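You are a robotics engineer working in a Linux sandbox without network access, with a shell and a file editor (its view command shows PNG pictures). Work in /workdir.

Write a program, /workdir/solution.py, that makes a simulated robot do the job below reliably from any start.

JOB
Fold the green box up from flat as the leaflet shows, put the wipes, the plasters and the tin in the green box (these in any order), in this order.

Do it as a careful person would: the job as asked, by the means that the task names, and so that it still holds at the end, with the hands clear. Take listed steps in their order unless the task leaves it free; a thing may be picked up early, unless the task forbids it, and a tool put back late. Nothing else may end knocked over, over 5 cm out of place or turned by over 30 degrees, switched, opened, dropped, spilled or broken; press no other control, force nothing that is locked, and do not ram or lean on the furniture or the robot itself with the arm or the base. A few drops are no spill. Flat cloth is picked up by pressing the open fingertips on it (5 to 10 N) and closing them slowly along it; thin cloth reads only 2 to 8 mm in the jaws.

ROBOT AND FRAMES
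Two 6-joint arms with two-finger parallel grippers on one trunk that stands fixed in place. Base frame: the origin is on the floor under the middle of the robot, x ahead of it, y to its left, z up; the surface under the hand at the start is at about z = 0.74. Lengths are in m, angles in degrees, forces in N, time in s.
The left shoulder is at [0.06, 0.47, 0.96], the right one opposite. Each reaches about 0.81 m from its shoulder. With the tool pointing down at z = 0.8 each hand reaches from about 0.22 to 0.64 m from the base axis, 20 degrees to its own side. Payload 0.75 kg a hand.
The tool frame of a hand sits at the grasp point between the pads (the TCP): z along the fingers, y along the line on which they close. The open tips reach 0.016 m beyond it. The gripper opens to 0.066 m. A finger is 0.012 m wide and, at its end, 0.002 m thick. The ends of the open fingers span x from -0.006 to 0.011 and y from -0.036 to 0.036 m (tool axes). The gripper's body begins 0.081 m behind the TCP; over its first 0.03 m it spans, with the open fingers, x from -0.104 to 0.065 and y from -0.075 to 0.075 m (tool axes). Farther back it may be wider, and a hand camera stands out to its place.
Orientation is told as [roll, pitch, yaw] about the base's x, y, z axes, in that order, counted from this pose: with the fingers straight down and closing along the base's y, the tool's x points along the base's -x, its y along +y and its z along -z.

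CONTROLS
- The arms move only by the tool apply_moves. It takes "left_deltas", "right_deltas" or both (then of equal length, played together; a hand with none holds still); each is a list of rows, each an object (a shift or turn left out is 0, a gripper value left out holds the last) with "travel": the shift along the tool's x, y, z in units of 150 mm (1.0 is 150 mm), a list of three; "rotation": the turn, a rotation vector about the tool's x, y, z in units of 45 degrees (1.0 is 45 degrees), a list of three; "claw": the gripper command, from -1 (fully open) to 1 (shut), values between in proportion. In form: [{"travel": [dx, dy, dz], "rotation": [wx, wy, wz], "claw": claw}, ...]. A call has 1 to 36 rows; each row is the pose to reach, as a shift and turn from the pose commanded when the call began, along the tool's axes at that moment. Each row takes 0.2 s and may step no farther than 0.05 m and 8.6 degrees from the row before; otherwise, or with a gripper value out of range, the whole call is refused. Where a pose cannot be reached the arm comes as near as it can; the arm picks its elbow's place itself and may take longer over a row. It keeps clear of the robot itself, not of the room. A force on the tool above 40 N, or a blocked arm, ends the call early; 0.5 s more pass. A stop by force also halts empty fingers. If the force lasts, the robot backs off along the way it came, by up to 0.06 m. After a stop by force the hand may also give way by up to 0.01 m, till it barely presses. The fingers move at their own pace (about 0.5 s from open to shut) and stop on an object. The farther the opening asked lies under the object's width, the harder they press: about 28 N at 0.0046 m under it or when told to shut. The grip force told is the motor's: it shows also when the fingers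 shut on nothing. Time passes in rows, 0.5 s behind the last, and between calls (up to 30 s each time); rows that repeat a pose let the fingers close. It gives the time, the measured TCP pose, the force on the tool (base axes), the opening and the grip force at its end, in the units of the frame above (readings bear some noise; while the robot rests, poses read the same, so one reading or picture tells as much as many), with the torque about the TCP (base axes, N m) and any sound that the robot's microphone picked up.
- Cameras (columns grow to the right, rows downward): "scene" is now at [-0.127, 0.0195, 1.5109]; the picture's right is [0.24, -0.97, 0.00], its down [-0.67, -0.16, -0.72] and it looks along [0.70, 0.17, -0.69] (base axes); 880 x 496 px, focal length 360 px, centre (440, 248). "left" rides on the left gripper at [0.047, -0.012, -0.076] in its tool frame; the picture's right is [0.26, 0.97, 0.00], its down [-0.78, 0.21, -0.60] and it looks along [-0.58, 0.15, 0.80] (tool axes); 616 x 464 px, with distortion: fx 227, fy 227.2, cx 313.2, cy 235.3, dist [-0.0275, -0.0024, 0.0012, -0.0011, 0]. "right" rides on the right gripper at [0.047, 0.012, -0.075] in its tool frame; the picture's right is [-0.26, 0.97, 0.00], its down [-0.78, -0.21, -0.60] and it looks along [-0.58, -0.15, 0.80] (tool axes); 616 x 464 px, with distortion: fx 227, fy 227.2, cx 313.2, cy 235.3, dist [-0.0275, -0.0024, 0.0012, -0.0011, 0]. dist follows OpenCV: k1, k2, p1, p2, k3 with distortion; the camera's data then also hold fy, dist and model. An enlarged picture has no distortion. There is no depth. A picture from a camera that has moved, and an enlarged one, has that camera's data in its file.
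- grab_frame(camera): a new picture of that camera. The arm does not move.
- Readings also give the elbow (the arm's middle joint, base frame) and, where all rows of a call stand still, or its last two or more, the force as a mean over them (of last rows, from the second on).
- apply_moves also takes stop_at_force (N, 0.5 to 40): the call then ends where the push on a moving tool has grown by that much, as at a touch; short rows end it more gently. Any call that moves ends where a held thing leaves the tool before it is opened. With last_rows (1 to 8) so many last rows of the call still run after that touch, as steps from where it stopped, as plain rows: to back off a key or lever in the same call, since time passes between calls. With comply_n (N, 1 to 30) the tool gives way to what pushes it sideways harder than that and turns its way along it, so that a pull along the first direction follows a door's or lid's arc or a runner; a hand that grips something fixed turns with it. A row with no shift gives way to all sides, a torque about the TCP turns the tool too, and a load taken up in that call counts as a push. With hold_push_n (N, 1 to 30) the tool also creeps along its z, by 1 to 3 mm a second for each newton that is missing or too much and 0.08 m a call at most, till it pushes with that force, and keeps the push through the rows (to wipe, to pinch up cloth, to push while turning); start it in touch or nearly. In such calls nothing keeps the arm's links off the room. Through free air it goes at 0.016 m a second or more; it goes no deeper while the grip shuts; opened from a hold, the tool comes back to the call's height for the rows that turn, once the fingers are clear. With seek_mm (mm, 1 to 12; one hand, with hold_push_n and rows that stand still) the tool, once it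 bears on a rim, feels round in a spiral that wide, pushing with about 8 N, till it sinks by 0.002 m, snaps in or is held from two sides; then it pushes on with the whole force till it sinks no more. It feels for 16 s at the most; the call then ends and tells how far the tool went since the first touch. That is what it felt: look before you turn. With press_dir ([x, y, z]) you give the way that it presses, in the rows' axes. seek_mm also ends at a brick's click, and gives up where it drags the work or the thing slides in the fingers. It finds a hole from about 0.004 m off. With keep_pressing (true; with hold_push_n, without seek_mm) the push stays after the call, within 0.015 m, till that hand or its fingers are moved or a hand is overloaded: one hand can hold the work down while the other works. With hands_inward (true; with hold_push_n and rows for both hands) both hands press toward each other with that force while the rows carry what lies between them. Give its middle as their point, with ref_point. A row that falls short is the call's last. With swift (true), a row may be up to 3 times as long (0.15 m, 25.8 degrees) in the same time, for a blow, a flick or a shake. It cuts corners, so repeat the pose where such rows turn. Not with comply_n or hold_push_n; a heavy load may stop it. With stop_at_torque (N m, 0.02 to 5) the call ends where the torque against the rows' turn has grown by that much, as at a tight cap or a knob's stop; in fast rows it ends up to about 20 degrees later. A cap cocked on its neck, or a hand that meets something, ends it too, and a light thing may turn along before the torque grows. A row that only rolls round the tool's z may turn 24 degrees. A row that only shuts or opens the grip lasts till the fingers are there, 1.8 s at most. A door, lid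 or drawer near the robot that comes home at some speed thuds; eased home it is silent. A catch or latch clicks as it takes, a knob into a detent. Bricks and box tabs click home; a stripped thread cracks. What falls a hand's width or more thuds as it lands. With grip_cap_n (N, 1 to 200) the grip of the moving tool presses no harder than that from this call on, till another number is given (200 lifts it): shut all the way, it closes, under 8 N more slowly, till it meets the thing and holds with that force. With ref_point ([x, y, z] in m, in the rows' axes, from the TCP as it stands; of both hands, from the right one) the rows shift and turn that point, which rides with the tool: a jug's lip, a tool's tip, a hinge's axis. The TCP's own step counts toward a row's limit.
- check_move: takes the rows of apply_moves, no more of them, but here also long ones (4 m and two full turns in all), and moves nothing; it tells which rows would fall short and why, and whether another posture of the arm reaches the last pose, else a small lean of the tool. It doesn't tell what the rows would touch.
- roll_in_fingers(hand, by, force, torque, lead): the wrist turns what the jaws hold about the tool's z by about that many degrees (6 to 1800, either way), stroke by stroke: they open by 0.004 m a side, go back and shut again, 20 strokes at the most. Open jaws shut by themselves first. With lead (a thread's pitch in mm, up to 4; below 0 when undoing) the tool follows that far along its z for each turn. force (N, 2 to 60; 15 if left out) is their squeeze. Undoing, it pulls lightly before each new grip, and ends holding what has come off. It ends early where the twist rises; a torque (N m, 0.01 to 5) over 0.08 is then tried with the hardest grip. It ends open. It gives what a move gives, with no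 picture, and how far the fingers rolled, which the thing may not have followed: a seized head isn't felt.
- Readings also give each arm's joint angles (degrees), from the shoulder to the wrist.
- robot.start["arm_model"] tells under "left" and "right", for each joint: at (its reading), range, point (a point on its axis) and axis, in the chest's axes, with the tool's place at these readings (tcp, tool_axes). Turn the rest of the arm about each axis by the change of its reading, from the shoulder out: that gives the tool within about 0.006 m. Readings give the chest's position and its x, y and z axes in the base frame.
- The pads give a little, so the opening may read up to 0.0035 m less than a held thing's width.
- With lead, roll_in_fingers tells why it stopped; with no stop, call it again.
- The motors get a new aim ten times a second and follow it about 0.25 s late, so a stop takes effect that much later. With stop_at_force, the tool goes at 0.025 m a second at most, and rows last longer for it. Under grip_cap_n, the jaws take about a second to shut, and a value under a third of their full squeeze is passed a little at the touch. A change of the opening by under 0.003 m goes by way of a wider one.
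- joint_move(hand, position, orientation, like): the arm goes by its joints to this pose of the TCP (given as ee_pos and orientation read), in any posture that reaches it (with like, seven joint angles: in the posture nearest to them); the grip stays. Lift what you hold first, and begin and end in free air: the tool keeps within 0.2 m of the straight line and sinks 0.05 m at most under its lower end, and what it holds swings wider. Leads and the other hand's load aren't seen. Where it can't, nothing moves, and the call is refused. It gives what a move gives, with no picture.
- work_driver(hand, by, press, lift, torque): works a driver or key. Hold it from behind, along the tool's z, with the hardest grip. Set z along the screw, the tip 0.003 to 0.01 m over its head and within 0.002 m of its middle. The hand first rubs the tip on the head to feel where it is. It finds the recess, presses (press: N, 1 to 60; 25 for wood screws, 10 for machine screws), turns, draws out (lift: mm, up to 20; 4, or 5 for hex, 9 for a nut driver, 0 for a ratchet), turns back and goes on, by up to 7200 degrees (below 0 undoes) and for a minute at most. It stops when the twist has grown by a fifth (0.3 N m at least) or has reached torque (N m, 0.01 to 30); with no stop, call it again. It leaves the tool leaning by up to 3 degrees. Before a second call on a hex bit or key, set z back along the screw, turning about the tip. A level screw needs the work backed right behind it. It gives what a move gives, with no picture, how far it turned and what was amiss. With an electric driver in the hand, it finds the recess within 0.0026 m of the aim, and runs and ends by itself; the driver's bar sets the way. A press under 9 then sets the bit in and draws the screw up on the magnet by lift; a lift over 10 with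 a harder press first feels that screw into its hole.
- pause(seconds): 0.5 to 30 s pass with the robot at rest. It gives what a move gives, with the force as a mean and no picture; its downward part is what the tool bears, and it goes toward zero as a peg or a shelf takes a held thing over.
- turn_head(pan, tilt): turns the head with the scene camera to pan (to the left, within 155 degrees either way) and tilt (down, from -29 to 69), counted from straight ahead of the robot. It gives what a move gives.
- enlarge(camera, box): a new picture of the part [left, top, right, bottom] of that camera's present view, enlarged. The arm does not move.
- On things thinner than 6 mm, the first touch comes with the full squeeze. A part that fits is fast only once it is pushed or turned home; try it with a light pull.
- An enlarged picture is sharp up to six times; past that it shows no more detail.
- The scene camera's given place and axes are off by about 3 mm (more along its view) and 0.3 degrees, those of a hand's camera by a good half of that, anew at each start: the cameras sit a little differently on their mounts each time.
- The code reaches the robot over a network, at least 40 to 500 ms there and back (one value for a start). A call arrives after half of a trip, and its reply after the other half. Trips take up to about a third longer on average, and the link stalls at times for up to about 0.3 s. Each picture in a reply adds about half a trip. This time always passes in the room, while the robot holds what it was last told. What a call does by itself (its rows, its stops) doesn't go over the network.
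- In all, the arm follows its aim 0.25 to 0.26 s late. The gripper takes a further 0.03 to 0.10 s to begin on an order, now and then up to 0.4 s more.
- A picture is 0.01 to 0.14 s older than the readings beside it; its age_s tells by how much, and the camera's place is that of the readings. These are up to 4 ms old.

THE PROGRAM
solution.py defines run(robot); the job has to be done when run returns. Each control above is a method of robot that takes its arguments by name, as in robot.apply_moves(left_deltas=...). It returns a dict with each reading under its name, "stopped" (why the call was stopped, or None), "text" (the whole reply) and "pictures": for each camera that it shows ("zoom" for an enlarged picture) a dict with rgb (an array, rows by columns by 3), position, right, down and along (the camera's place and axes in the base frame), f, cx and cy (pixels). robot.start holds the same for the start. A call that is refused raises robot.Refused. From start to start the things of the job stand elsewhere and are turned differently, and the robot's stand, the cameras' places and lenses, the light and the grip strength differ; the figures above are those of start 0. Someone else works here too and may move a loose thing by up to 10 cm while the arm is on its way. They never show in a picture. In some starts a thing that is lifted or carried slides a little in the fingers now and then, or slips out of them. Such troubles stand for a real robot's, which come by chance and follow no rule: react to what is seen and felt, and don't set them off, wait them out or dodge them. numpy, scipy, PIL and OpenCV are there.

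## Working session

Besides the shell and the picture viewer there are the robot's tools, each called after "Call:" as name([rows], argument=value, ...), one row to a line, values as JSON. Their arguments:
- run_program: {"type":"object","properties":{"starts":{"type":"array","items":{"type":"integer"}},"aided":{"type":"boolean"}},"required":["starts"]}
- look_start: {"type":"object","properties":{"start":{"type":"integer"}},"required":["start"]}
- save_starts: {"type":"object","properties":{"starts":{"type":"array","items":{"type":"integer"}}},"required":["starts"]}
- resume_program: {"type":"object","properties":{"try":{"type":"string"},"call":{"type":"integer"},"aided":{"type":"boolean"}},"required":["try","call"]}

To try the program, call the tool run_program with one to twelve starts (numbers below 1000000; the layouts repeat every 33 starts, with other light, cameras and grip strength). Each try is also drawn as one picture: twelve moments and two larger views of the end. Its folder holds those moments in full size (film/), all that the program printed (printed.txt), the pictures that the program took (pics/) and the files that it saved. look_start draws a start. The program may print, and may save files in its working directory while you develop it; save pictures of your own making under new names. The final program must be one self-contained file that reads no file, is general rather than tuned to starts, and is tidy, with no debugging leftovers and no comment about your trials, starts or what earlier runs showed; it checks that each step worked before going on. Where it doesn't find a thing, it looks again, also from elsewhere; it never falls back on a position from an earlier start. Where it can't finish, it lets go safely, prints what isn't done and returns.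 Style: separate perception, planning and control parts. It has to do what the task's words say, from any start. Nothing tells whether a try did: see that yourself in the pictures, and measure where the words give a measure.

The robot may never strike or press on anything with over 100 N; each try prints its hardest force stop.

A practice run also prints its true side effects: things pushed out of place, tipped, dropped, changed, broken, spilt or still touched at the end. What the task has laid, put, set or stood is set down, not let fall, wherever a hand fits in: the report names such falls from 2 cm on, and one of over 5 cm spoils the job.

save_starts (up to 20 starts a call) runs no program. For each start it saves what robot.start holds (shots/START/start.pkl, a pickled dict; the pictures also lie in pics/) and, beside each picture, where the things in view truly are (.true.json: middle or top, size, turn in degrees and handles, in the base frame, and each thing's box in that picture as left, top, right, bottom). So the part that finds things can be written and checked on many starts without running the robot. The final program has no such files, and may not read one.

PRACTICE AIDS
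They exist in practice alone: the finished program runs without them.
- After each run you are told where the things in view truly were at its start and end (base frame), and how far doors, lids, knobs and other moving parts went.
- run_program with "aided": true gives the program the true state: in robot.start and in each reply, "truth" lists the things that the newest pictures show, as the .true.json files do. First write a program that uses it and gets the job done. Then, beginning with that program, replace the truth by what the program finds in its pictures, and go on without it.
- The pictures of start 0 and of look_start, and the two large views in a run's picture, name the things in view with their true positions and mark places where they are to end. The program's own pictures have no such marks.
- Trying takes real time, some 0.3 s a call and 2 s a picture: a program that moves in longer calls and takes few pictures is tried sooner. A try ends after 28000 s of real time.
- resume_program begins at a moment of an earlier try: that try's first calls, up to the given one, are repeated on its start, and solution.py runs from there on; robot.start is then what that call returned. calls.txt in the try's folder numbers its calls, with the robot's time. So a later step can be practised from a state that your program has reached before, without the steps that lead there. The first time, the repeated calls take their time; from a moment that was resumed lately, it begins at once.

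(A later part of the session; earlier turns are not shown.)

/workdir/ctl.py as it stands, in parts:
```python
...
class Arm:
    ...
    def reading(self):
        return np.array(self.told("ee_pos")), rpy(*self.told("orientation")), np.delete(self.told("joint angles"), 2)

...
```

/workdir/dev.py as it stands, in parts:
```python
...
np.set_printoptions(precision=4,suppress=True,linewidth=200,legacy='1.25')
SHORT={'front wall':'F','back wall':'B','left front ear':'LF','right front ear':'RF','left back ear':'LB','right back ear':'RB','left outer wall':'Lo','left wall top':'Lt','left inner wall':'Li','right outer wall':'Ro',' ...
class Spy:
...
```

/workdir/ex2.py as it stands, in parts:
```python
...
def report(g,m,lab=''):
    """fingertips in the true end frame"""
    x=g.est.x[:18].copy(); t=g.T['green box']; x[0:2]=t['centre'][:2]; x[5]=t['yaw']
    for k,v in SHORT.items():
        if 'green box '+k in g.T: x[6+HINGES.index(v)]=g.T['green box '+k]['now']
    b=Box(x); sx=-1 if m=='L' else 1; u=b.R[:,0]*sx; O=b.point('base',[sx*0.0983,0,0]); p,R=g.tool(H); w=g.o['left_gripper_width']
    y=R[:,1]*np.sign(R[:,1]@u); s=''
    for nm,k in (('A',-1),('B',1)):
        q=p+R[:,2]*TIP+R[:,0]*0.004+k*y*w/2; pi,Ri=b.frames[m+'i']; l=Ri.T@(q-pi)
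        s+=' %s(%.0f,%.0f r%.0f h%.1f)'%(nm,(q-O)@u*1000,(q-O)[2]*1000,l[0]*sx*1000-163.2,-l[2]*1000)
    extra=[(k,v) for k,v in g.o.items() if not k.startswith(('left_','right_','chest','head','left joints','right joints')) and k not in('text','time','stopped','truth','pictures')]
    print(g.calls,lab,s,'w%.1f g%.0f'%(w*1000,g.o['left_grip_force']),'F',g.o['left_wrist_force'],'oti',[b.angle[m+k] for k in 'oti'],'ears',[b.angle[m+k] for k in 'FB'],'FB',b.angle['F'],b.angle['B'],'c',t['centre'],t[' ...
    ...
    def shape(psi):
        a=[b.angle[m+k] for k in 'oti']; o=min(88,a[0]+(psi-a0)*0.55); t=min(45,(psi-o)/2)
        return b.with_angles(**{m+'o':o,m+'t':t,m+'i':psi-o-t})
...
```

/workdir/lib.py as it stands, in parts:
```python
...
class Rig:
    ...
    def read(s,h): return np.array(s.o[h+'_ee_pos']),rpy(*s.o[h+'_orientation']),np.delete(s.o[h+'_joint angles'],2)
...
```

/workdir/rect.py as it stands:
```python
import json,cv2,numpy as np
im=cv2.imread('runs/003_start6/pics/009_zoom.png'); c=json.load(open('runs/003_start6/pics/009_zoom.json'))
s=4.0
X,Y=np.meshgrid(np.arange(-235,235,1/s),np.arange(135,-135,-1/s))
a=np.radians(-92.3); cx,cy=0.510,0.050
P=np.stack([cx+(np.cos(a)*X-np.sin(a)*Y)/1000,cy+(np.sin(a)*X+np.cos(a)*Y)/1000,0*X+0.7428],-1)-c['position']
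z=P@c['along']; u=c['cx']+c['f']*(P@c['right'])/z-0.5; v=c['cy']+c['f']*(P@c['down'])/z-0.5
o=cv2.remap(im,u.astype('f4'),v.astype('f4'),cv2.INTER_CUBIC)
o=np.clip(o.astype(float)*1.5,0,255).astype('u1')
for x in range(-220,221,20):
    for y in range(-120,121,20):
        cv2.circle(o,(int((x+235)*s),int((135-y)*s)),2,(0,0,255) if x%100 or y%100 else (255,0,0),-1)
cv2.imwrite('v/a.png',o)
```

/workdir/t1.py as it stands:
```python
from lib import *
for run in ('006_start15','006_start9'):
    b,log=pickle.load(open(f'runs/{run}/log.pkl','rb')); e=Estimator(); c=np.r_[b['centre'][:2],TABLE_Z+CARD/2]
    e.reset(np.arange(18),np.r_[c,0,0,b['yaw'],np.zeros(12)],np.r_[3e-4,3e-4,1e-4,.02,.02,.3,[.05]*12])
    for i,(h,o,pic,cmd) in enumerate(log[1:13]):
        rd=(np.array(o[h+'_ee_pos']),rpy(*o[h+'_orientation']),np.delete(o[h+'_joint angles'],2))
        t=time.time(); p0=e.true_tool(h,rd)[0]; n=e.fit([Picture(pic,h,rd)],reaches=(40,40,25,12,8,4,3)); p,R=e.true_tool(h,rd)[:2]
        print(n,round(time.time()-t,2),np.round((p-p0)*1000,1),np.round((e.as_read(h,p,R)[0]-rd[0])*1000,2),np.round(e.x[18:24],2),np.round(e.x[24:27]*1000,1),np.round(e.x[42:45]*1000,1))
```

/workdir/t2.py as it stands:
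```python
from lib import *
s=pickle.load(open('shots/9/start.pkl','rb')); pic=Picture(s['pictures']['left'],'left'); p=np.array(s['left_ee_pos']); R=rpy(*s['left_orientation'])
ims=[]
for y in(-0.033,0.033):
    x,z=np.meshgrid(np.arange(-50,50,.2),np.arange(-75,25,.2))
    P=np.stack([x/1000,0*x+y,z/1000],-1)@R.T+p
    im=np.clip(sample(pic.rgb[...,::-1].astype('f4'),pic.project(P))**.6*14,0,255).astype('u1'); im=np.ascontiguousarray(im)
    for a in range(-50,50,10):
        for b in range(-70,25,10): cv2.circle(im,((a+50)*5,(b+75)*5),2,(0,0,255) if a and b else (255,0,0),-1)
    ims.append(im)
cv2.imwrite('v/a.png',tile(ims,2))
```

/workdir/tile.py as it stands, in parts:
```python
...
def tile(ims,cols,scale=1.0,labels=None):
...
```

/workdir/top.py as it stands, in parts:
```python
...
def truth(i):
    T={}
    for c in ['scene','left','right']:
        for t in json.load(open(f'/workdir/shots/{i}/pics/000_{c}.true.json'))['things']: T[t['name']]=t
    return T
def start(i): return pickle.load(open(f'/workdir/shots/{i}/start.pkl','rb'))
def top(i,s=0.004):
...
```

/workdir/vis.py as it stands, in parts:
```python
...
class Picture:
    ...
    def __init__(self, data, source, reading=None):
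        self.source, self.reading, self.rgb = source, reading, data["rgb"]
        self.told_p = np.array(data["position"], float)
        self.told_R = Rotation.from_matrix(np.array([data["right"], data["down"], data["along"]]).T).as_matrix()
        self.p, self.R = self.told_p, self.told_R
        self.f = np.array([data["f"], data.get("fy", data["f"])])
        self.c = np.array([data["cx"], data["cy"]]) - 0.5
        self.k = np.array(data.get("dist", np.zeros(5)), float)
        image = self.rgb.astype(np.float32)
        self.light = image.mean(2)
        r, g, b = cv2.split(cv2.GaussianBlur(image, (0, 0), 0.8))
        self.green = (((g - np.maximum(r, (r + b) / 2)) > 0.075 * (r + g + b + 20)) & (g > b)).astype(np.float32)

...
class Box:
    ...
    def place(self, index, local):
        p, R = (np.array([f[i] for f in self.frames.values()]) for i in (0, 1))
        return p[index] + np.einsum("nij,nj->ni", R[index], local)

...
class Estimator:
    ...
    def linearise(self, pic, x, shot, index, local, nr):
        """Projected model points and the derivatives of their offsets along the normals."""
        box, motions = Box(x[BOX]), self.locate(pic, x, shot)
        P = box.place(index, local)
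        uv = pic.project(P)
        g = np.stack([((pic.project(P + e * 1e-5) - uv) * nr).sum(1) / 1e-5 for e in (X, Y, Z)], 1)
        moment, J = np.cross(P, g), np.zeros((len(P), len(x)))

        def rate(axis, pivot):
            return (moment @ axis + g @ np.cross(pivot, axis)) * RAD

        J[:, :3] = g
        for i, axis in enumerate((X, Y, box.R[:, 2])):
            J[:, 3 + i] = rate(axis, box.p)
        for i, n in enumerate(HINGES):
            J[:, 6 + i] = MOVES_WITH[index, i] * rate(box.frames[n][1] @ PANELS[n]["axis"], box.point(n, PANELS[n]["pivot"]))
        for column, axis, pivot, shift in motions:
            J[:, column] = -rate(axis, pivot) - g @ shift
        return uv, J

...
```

```bash
mkdir -p /workdir/src /workdir/old && cd /workdir && mv ana*.py ex.py ex2.py t1.py t2.py geo.py rect.py old/ 2>/dev/null; cat > src/a_geo.py <<'E'
"""Folds the green box up from flat and puts the wipes, the plasters and the tin into it.

GEOMETRY    the arms' kinematics and the box as a tree of hinged panels
PERCEPTION  finds the box, the goods and the free table in pictures, and calibrates the arms
PLANNING    hand poses for each fold, and places on the table where all of them are reachable
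CONTROL     moves the soft arms through true poses
JOB         looks, picks the next step, does it and looks again

Lengths are in metres and angles in degrees; tables of box measures and fold keys are in millimetres.
A hand's pose is the point midway between its fingertips and the tool's axes.
"""
import re

import cv2
import numpy as np
from scipy.spatial.transform import Rotation

# ---------------------------------------------------------------------------------------------
# GEOMETRY
# ---------------------------------------------------------------------------------------------

X, Y, Z = np.eye(3)
RAD = np.pi / 180
MM = 0.001
TABLE_Z = 0.74

R_DOWN = np.diag([-1.0, 1.0, -1.0])
HALF_TURN = np.diag([-1.0, -1.0, 1.0])
FLANGE_TO_TOOL = np.array([[0.0, 0, 1], [0, 1, 0], [-1, 0, 0]])
SHOULDER = {"left": np.array([0.06, 0.47, 0.96]), "right": np.array([0.06, -0.47, 0.96])}
SENSE = {"left": -1, "right": 1}
UPPER_ARM, FOREARM, HAND = np.array([0.06, 0.0, 0.3]), 0.3, 0.2
TIP = np.array([0.004, 0.0, 0.016])
FULL_OPEN = 0.066


def unit(v):
    return np.asarray(v, float) / np.linalg.norm(v)


def turn(vector):
    """Rotation matrix of a rotation vector."""
    return cv2.Rodrigues(np.radians(np.asarray(vector, float)))[0]


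def rot(axis, angle):
    return turn(unit(axis) * angle)


def rotvec(R):
    return Rotation.from_matrix(R).as_rotvec(degrees=True)


def rpy(roll, pitch, yaw):
    return rot(Z, yaw) @ rot(Y, pitch) @ rot(X, roll) @ R_DOWN


def tool_axes(pointing, closing):
    z = unit(pointing)
    y = unit(closing - z * (closing @ z))
    return np.c_[np.cross(y, z), y, z]


def polar(radius, angle):
    return radius * np.array([np.cos(angle * RAD), np.sin(angle * RAD)])


def wrap(angle, period=360):
    return (angle + period / 2) % period - period / 2


def chain(hand, q):
    """TCP pose for six joint angles, with each joint's axis and a point on it."""
    s, p = SENSE[hand], SHOULDER[hand]
    R, axes, points = np.eye(3), [], []
    links = (None, UPPER_ARM, FOREARM * X, None, None, HAND * X)
    for axis, angle, link in zip((s * Z, Y, Y, s * X, Y, s * X), q - np.array([0, 0, 90, 0, 0, 0]), links):
        axes.append(R @ axis)
        points.append(p)
        R = R @ turn(axis * angle)
        if link is not None:
            p = p + R @ link
    return p, R @ FLANGE_TO_TOOL, np.array(axes), np.array(points)


def posture(hand, p, R):
    """Joint angles (elbow up, wrist bent down), spare reach, wrist and elbow for any array of TCP poses."""
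    s, upper = SENSE[hand], np.linalg.norm(UPPER_ARM)
    wrist = p - HAND * R[..., 2]
    x, y, z = np.moveaxis(wrist - SHOULDER[hand], -1, 0)
    out, far, yaw = np.hypot(x, y), np.sqrt(x * x + y * y + z * z), np.arctan2(y, x)
    rise = np.arctan2(z, out) + np.arccos(np.clip((upper ** 2 + far ** 2 - FOREARM ** 2) / (2 * upper * far), -1, 1))
    slope = np.arctan2(z - upper * np.sin(rise), out - upper * np.cos(rise))
    forward = np.stack([np.cos(slope) * np.cos(yaw), np.cos(slope) * np.sin(yaw), np.sin(slope)], -1)
    side = np.stack([-np.sin(yaw), np.cos(yaw), 0 * yaw], -1)
    W = np.stack([forward, side, np.cross(forward, side)], -2) @ R @ FLANGE_TO_TOOL.T
    shoulder = np.pi / 2 - np.arctan2(UPPER_ARM[0], UPPER_ARM[2]) - rise
    q = np.stack([s * yaw, shoulder, np.pi / 2 - shoulder - slope, s * np.arctan2(W[..., 1, 0], -W[..., 2, 0]),
                  np.arccos(np.clip(W[..., 0, 0], -1, 1)), s * np.arctan2(W[..., 0, 1], W[..., 0, 2])], -1)
    return q / RAD, upper + FOREARM - far, wrist, wrist - FOREARM * forward


CARD = 0.0028
FLOOR_Z = TABLE_Z + CARD / 2
HALF_LENGTH, HALF_WIDTH, WALL = 98.3, 61.5, 58.0
SIGN = {"F": -1, "B": 1, "L": -1, "R": 1}
EARS = ("LF", "RF", "LB", "RB")


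def blank_panels():
    """Panels of the blank: parent, a point on the crease, its axis, corners, and which sides are cut edges.

    F and B are the long walls; each end L and R has two ears and a flap of outer wall, top strip and inner wall.
    """
    corners = [(HALF_LENGTH * sx, HALF_WIDTH * sy) for sx, sy in ((1, -1), (1, 1), (-1, 1), (-1, -1))]
    panels = {"base": (None, (0, 0, 0), Z, corners, ())}
    ear = [(95, 64), (149, 65), (152, 67.6), (152, 102.2), (127, 115.5), (95, 117.3)]
    for wall in "FB":
        sy = SIGN[wall]
        corners = [(x, y * sy) for x, y in ((95, HALF_WIDTH), (95, 119.5), (-95, 119.5), (-95, HALF_WIDTH))]
        panels[wall] = ("base", (0, HALF_WIDTH * sy, 0), X * sy, corners, (1,))
        for end in "LR":
            sx = SIGN[end]
            panels[end + wall] = (wall, (95 * sx, 0, 0), -Y * sx, [(x * sx, y * sy) for x, y in ear], (0, 1, 2, 3, 4))
    for end in "LR":
        sx = SIGN[end]
        for part, parent, x0, x1, y0, y1, cut in (("o", "base", HALF_LENGTH, 156.3, 63, 63, (0, 2)),
                                                  ("t", end + "o", 156.3, 163.2, 59, 58.7, (0, 2)),
                                                  ("i", end + "t", 163.2, 219.2, 58.7, 56.3, (0, 1, 2))):
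            corners = [(x0 * sx, -y0), (x1 * sx, -y1), (x1 * sx, y1), (x0 * sx, y0)]
            panels[end + part] = (parent, (x0 * sx, 0, 0), -Y * sx, corners, cut)
    return {name: dict(parent=parent, pivot=np.array(pivot) * MM, axis=axis, cut=cut,
                       corners=np.c_[corners, np.zeros(len(corners))] * MM)
            for name, (parent, pivot, axis, corners, cut) in panels.items()}


def panel_edges(panels):
    """Points along all sides (panel, point, outward direction, cut or not) and each panel's bounding lines."""
    rows, bounds = [], np.zeros((len(panels), 6, 3))
    for k, panel in enumerate(panels.values()):
        corners = panel["corners"]
        for side, (a, b) in enumerate(zip(corners, np.roll(corners, -1, 0))):
            outward = unit(np.cross(b - a, Z))
            outward *= np.sign(outward @ (a - corners.mean(0)))
            bounds[k, side] = outward[0], outward[1], -outward @ a
            count = max(1, int(np.linalg.norm(b - a) / 0.006))
            for point in a + np.outer(np.arange(count) + 0.5, b - a) / count:
                on_tab = abs(point[0]) > 0.219 and 0.020 < abs(point[1]) < 0.044
                rows.append(np.r_[k, point + outward * CARD * on_tab, outward, side in panel["cut"]])
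    rows = np.array(rows)
    return rows[:, 0].astype(int), rows[:, 1:4], rows[:, 4:7], rows[:, 7] > 0, bounds


def lineage(name):
    return [name] + lineage(PANELS[name]["parent"]) if name else []


PANELS = blank_panels()
HINGES = list(PANELS)[1:]
MOVES_WITH = np.array([[hinge in lineage(name) for hinge in HINGES] for name in PANELS])
EDGE_PANEL, EDGE_POINT, EDGE_OUTWARD, EDGE_CUT, PANEL_BOUNDS = panel_edges(PANELS)


class Box:
    """The box on the table, from its state: x, y, yaw and the angles of its creases."""

    def __init__(self, state):
        self.state = np.array(state, float)
        self.p, self.yaw, self.R = np.r_[self.state[:2], FLOOR_Z], self.state[2], rot(Z, self.state[2])
        self.angle = dict(zip(HINGES, self.state[3:]))
        self.frames = {"base": (self.p, self.R)}
        for name in HINGES:
            panel = PANELS[name]
            (p, R), fold = self.frames[panel["parent"]], turn(panel["axis"] * self.angle[name])
            self.frames[name] = p + R @ (panel["pivot"] - fold @ panel["pivot"]), R @ fold
        self.origins, self.axes = (np.array(part) for part in zip(*self.frames.values()))

    def point(self, panel, local):
        p, R = self.frames[panel]
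        return np.asarray(local) @ R.T + p

    def place(self, panels, local):
        return self.origins[panels] + np.einsum("nij,nj->ni", self.axes[panels], local)

    def folded(self, **angles):
        return Box(np.r_[self.state[:3], [angles.get(name, self.angle[name]) for name in HINGES]])

    def moved(self, spot):
        return Box(np.r_[spot, self.state[3:]])

    def first_hit(self, eye, points):
        """Where the ray from the eye through each point meets a panel, as a share of the way to the point."""
        start = np.einsum("pji,pj->pi", self.axes, eye - self.origins)[:, None]
        way = (points - eye) @ self.axes
        share = -start[..., 2] / (way[..., 2] + 1e-12)
        hit = start + way * share[..., None]
        hit[..., 2] = 1
        inside = (hit @ PANEL_BOUNDS.transpose(0, 2, 1)).max(2) <= 0
        return np.where(inside & (share > 0), share, np.inf).min(0)
E
cat > src/b_see.py <<'E'


# ---------------------------------------------------------------------------------------------
# PERCEPTION
# ---------------------------------------------------------------------------------------------

class Picture:
    """A white-balanced camera picture with its lens; the belief corrects its place (p, R)."""

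    def __init__(self, data, source, reading=None):
        self.source, self.reading = source, reading
        self.told_p = np.array(data["position"], float)
        self.told_R = Rotation.from_matrix(np.array([data["right"], data["down"], data["along"]]).T).as_matrix()
        self.p, self.R = self.told_p, self.told_R
        self.f = np.array([data["f"], data.get("fy", data["f"])])
        self.c = np.array([data["cx"], data["cy"]]) - 0.5
        self.k = np.array(data.get("dist", np.zeros(5)), float)
        image = cv2.GaussianBlur(data["rgb"].astype(np.float32), (0, 0), 0.6)
        pixels = image[::4, ::4].reshape(-1, 3)
        darkest = pixels.min(1)
        pale = pixels[(darkest > 0.7 * pixels.max(1)) & (darkest > 0.6 * np.percentile(darkest, 97))]
        white = np.median(pale, 0) if len(pale) > 100 else np.full(3, 170.0)
        self.colour = (image / white).astype(np.float32)

    def project(self, P):
        Q = (P - self.p) @ self.R
        z = np.maximum(Q[..., 2], 0.01)
        x, y, k = Q[..., 0] / z, Q[..., 1] / z, self.k
        r2 = np.minimum(x * x + y * y, 4.0)
        gain = 1 + k[0] * r2 + k[1] * r2 * r2
        return np.stack([x * gain + 2 * k[2] * x * y + k[3] * (r2 + 2 * x * x),
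                         y * gain + k[2] * (r2 + 2 * y * y) + 2 * k[3] * x * y], -1) * self.f + self.c

    def shows(self, P, margin=5):
        Q, uv = (P - self.p) @ self.R, self.project(P)
        size = np.array(self.colour.shape[1::-1])
        return ((Q[..., 2] > 0.015) & (np.hypot(Q[..., 0], Q[..., 1]) < 1.8 * Q[..., 2])
                & ((uv > margin) & (uv < size - 1 - margin)).all(-1))

    def sample(self, uv):
        return cv2.remap(self.colour, uv.astype(np.float32), None, cv2.INTER_LINEAR)


def is_card(colour):
    r, g, b = np.moveaxis(colour, -1, 0)
    return (g - r > 0.11 * (g + r + 0.1)) & (g > b)


def is_cut_edge(colour):
    r, g, b = np.moveaxis(colour, -1, 0)
    return (r - b > 0.1 * (r + b + 0.1)) & ~is_card(colour)


def is_robot(colour):
    return (colour.mean(-1) < 0.36) & ~is_card(colour) & ~is_cut_edge(colour)


def visible_edges(box, pic):
    """Where the picture should show green card end, at a brown cut edge or against the table.

    Returns panel, point in the blank, pixel, outward normal and a short step along the edge for each place.
    """
    axes = box.axes[EDGE_PANEL]
    facing = np.sign(((pic.p - box.origins) * box.axes[..., 2]).sum(1))[EDGE_PANEL, None]
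    local = EDGE_POINT + Z * facing * CARD / 2
    P, outward = box.place(EDGE_PANEL, local), np.einsum("nij,nj->ni", axes, EDGE_OUTWARD)
    uv = pic.project(P)
    along = pic.project(P + np.cross(outward, axes[..., 2]) * 0.002) - uv
    normal = along[:, ::-1] * [1, -1] / (np.linalg.norm(along, axis=1, keepdims=True) + 1e-9)
    normal *= np.sign(((pic.project(P + outward * MM) - uv) * normal).sum(1, keepdims=True))
    band = ((pic.project(P - axes[..., 2] * facing * CARD) - uv) * normal).sum(1)
    pixel = normal @ pic.R[:, :2].T * ((P - pic.p) @ pic.R[:, 2:]) / pic.f[0]
    here, inside, outside = box.first_hit(pic.p, np.r_[P, P - 4 * pixel, P + 4 * pixel]).reshape(3, -1)
    banded = EDGE_CUT & (band > 1.5)
    keep = pic.shows(P) & (here > 0.999) & np.isfinite(inside) & (banded | np.isinf(outside))
    keep &= np.linalg.norm(along, axis=1) > 0.5
    return EDGE_PANEL[keep], local[keep], uv[keep], normal[keep], along[keep]


def find_edges(pic, uv, normal, along, reach):
    """Offset along each normal of the nearest end of green card; whether found; whether the robot is in the way."""
    offsets = np.arange(-reach - 4, reach + 5)
    line = uv[:, None] + normal[:, None] * offsets[:, None]
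    colour = sum(pic.sample(line + along[:, None] * k) for k in (-1, 0, 1)) / 3
    green, light, card = colour[..., 1] - colour[..., 0], colour.mean(-1), is_card(colour)
    ground = is_cut_edge(colour) | ~card & (light > 0.3)

    def at(values, k):
        return values[:, 4 + k:len(offsets) - 4 + k]

    before, step, after = (at(green, k - 1) - at(green, k + 1) for k in (-1, 0, 1))
    good = (step >= after) & (step > before) & (step > 0.3 * at(green, -2))
    good &= (at(card, -2) | at(card, -3)) & at(card, -4) & (at(ground, 1) | at(ground, 2) | at(ground, 3))
    rows, best = np.arange(len(uv)), np.where(good, np.abs(offsets[4:-4]), 1e3).argmin(1)
    a, b, c = before[rows, best], step[rows, best], after[rows, best]
    offset = offsets[4 + best] + np.clip(0.5 * (a - c) / np.minimum(a - 2 * b + c, -1e-6), -1, 1)
    return offset, good[rows, best], is_robot(colour[:, [reach, reach + 8]]).any(1)


def evidence(box, pics, tolerance=3):
    """For each panel, how many of its edge points the pictures confirm and how many they deny."""
    counts = np.zeros((2, len(PANELS)))
    for pic in pics:
        panels, _, uv, normal, along = visible_edges(box, pic)
        if len(panels):
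            offset, found, covered = find_edges(pic, uv, normal, along, tolerance)
            counts[0] += np.bincount(panels, found * (1 - 0.5 * (offset / (tolerance + 1)) ** 2), len(PANELS))
            counts[1] += np.bincount(panels, ~found & ~covered, len(PANELS))
    return counts


BOX = slice(0, 15)
ARM = {"left": slice(15, 27), "right": slice(27, 39)}
MOUNT = {"left": slice(39, 45), "right": slice(45, 51), "scene": slice(51, 57)}
ARM_SPREAD = np.array([0.5, 0.6, 0.6, 2.5, 2.5, 2.5] + [0.006] * 3 + [0.3] * 3)
ARM_DRIFT = np.array([0.02, 0.02, 0.02, 0.08, 0.08, 0.08] + [0.0002] * 3 + [0.0] * 3)
MOUNT_SPREAD = np.array([0.002] * 3 + [0.25] * 3)
SCENE_SPREAD = np.array([0.003, 0.003, 0.006, 0.3, 0.3, 0.3])
HAND_JITTER = np.array([0.0005] * 3 + [0.12] * 3)
SCENE_JITTER = np.array([0.0003] * 3 + [0.02] * 3)


class Belief:
    """One Gaussian estimate of the box, of the errors in the arms' readings and of the cameras' mounts."""

    def __init__(self):
        spread = np.r_[np.ones(15), ARM_SPREAD, ARM_SPREAD, MOUNT_SPREAD, MOUNT_SPREAD, SCENE_SPREAD]
        self.x, self.C = np.zeros(len(spread)), np.diag(spread ** 2)

    @property
    def box(self):
        return Box(self.x[BOX])

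    def assume(self, index, value, spread):
        self.x[index] = value
        self.C[index, :] = 0
        self.C[:, index] = 0
        self.C[index, index] = np.square(spread)

    def expect(self, spread, **angles):
        for name, angle in angles.items():
            self.assume(3 + HINGES.index(name), angle, spread)

    def loosen(self, part, spread):
        self.C[part, part] += np.diag(np.square(spread))

    def true_tool(self, hand, reading, x=None):
        """True TCP pose for a reading (position, axes, joints), with the joints' axes and places."""
        error, (p, R, q) = (self.x if x is None else x)[ARM[hand]], reading
        p0, R0 = chain(hand, q)[:2]
        p1, R1, axes, points = chain(hand, q + error[:6])
        tilt, shoulder = turn(error[9:]), SHOULDER[hand]
        return shoulder + error[6:9] + tilt @ (p1 + p - p0 - shoulder), tilt @ R1 @ R0.T @ R, axes, points + error[6:9]

    def as_read(self, hand, p, R):
        """The joint angles that the arm reads when its TCP truly has this pose, and its spare reach."""
        error, shoulder = self.x[ARM[hand]], SHOULDER[hand]
        tilt = turn(error[9:]).T
        q, spare = posture(hand, shoulder + tilt @ (p - shoulder - error[6:9]), tilt @ R)[:2]
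        return wrap(q - error[:6]), spare

    def locate(self, pic, x=None, jitter=0.0):
        """Sets the picture's true place; returns the motions (column, axis, pivot, shift) that it depends on."""
        x = self.x if x is None else x
        p, R, motions, none = pic.told_p, pic.told_R, [], np.zeros(3)
        if pic.source != "scene":
            tool_p, tool_R, axes, points = self.true_tool(pic.source, pic.reading, x)
            change, first = tool_R @ pic.reading[1].T, ARM[pic.source].start
            p, R = tool_p + change @ (p - pic.reading[0]), change @ R
            motions += [(first + i, axes[i], points[i], none) for i in range(6)]
            motions += [(first + 6 + i, none, none, axis) for i, axis in enumerate((X, Y, Z))]
            motions += [(first + 9 + i, axis, points[0], none) for i, axis in enumerate((X, Y, Z))]
        mount, first = x[MOUNT[pic.source]] + jitter, MOUNT[pic.source].start
        pic.p, pic.R = p + R @ mount[:3], R @ turn(mount[3:])
        motions += [(first + i, none, none, R[:, i]) for i in range(3)]
        return motions + [(first + 3 + i, R[:, i], pic.p, none) for i in range(3)]

    def linearise(self, pic, x, jitter, panels, local, normal):
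        """Projected model points and the derivatives of their offsets along the normals."""
        box, motions = Box(x[BOX]), self.locate(pic, x, jitter)
        P = box.place(panels, local)
        uv = pic.project(P)
        slope = np.stack([((pic.project(P + axis * 1e-5) - uv) * normal).sum(1) / 1e-5 for axis in (X, Y, Z)], 1)
        moment, J = np.cross(P, slope), np.zeros((len(P), len(x)))

        def rate(axis, pivot):
            return (moment @ axis + slope @ np.cross(pivot, axis)) * RAD

        J[:, :2], J[:, 2] = slope[:, :2], rate(Z, box.p)
        for i, name in enumerate(HINGES):
            axis, pivot = box.frames[name][1] @ PANELS[name]["axis"], box.point(name, PANELS[name]["pivot"])
            J[:, 3 + i] = MOVES_WITH[panels, i] * rate(axis, pivot)
        for column, axis, pivot, shift in motions:
            J[:, column] = -rate(axis, pivot) - slope @ shift
        return uv, J

    def fitted(self, pics, reaches):
        """A new belief whose model lies on the pictures' edges, searched within shrinking reaches (pixels)."""
        n = len(self.x)
        jitter = np.concatenate([SCENE_JITTER if pic.source == "scene" else HAND_JITTER for pic in pics])
        own = [slice(n + 6 * i, n + 6 * i + 6) for i in range(len(pics))]
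        C = np.diag(np.r_[np.zeros(n), jitter] ** 2)
        C[:n, :n] = self.C
        prior, known = np.r_[self.x, 0 * jitter], np.linalg.inv(C)
        state = prior.copy()
        for reach in reaches:
            matches = []
            for pic, part in zip(pics, own):
                self.locate(pic, state[:n], state[part])
                panels, local, uv, normal, along = visible_edges(Box(state[BOX]), pic)
                if len(panels):
                    offset, found, _ = find_edges(pic, uv, normal, along, reach)
                    target = uv + normal * offset[:, None]
                    matches.append((pic, part, panels[found], local[found], target[found], normal[found]))
            for _ in range(2):
                H, gradient = known.copy(), known @ (state - prior)
                for pic, part, panels, local, target, normal in matches:
                    uv, J = self.linearise(pic, state[:n], state[part], panels, local, normal)
                    J = np.c_[J, np.zeros((len(J), len(jitter)))]
                    J[:, part] = J[:, MOUNT[pic.source]]
                    miss = ((uv - target) * normal).sum(1)
                    weight = 0.35 / (max(1.0, reach / 4) ** 2 + miss ** 2)
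                    H, gradient = H + J.T @ (J * weight[:, None]), gradient + J.T @ (weight * miss)
                state = state - np.linalg.solve(H, gradient)
        result = Belief()
        result.x, result.C = state[:n], np.linalg.inv(H)[:n, :n]
        for pic, part in zip(pics, own):
            result.locate(pic, jitter=state[part])
        return result
E
cat > build.py <<'E'
import glob,sys
code=''.join(open(f).read() for f in sorted(glob.glob('/workdir/src/[a-z]_*.py')))
open('/workdir/sol.py','w').write(code)
if 'final' in sys.argv: open('/workdir/solution.py','w').write(code)
E
python3 build.py; cat > tv.py <<'E'
"""dev helpers for offline vision tests"""
import json,pickle,time
from sol import *
from tile import tile
np.set_printoptions(precision=2,suppress=True,linewidth=200,legacy='1.25')
SHORT={'front wall':'F','back wall':'B','left front ear':'LF','right front ear':'RF','left back ear':'LB','right back ear':'RB','left outer wall':'Lo','left wall top':'Lt','left inner wall':'Li','right outer wall':'Ro','right wall top':'Rt','right inner wall':'Ri'}
def true_box(T):
    t=T['green box']; x=np.r_[t['centre'][:2],t['yaw'],np.zeros(12)]
    for k,v in SHORT.items():
        if 'green box '+k in T: x[3+HINGES.index(v)]=T['green box '+k]['now']
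    return Box(x)
def load(f):
    d=json.load(open(f+'.json')); d['rgb']=cv2.imread(f+'.png')[...,::-1]; return d
def draw(pic,box,tol=3):
    im=np.ascontiguousarray(np.clip(pic.colour[...,::-1]*210,0,255).astype('u1'))
    _,_,uv,nr,al=visible_edges(box,pic)
    if len(uv):
        d,ok,cov=find_edges(pic,uv,nr,al,tol)
        for u,o,c in zip(uv,ok,cov): cv2.circle(im,tuple(np.round(u).astype(int)),1,(255,0,255) if o else (255,255,0) if c else (0,0,255),-1)
    return im[16:480,132:748] if im.shape[1]>700 else im
def shots_truth(i):
    T={}
    for c in ['scene','left','right']:
        for t in json.load(open(f'/workdir/shots/{i}/pics/000_{c}.true.json'))['things']: T[t['name']]=t
    return T
def shots_start(i): return pickle.load(open(f'/workdir/shots/{i}/start.pkl','rb'))
E
python3 - <<'E'
from tv import *
import vis,ctl
ims=[]
for run,call,fs in (('046',316,['371_zoom']),('048',357,['418_zoom']),('042',301,['346_zoom','355_right'])):
    d,T=pickle.load(open(f'runs/{run}_start9/st/{call}.pkl','rb')); b=Belief(); b.x[15:]=d['belief'].x[18:]; b.C[15:,15:]=d['belief'].C[18:,18:]
    tb=true_box(T); b.assume(np.arange(15),tb.state+np.r_[.004,-.003,2,np.random.randn(12)*4],np.r_[.01,.01,4,[8]*12])
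    rd=d['readings']; reading=(np.array(rd['right_ee_pos']),rpy(*rd['right_orientation']),np.delete(rd['right_joint angles'],2))
    pics=[Picture(load(f'runs/{run}_start9/pics/{f}'),'scene' if 'zoom' in f else 'right',reading) for f in fs]
    t=time.time(); n=b.fitted(pics,(24,16,10,6,4,3)); print(time.time()-t)
    print((n.box.state-tb.state)*np.r_[1000,1000,[1]*13]); print(np.sqrt(np.diag(n.C))[:15]*np.r_[1000,1000,[1]*13]); t=time.time(); print(evidence(n.box,pics).round(),time.time()-t); ims+=[draw(p,n.box) for p in pics]
print(HINGES); cv2.imwrite('v/a.png',tile(ims,2,1,['']*4))
E
```

```text
0.042137861251831055
[ 2.28 -0.34 -0.53 -0.59 -2.61 -1.28  0.59 -6.21 -0.58  1.49 -7.22  3.47 -2.04  6.46 -3.69]
[4.51 4.37 0.32 0.34 8.   0.83 0.58 8.   0.52 4.12 6.98 7.18 0.69 4.54 4.51]
[[ 1. 46.  0. 10. 23.  0. 18.  2.  0.  4. 19.  1. 34.]
 [ 0.  1.  0.  1.  0.  2.  2.  0.  0.  1.  0.  1.  1.]] 0.00379180908203125
0.03832674026489258
[ 1.91  1.19  0.19 -0.66 -1.8  -0.4   0.74 -1.8  -0.32 -2.17  4.23 -2.81 -1.4   3.81 -1.79]
[4.69 4.59 0.33 0.35 7.98 2.05 0.7  8.   8.   1.06 6.76 6.82 0.8  4.75 4.76]
[[13. 55.  1.  5.  9.  0.  0. 12.  6.  1. 13.  1. 34.]
 [ 0.  1.  5.  2.  0.  0.  4.  2.  1.  2.  0.  1.  3.]] 0.003717660903930664
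0.08181548118591309
[ 0.62  0.43 -0.03 -0.19  0.85 -0.83  0.38  0.12 -0.47 -0.74  1.58  0.03 -0.87  1.67 -0.73]
[0.87 0.86 0.19 0.26 1.07 0.56 0.44 0.89 0.4  1.18 5.33 5.41 0.47 3.84 3.83]
[[ 3. 62. 18. 27. 58. 19. 37.  9.  2. 34. 36.  1. 47.]
 [ 0.  1.  0.  2.  0.  4.  3.  1.  0.  0.  2.  2.  2.]] 0.00692296028137207
['F', 'LF', 'RF', 'B', 'LB', 'RB', 'Lo', 'Lt', 'Li', 'Ro', 'Rt', 'Ri']
```

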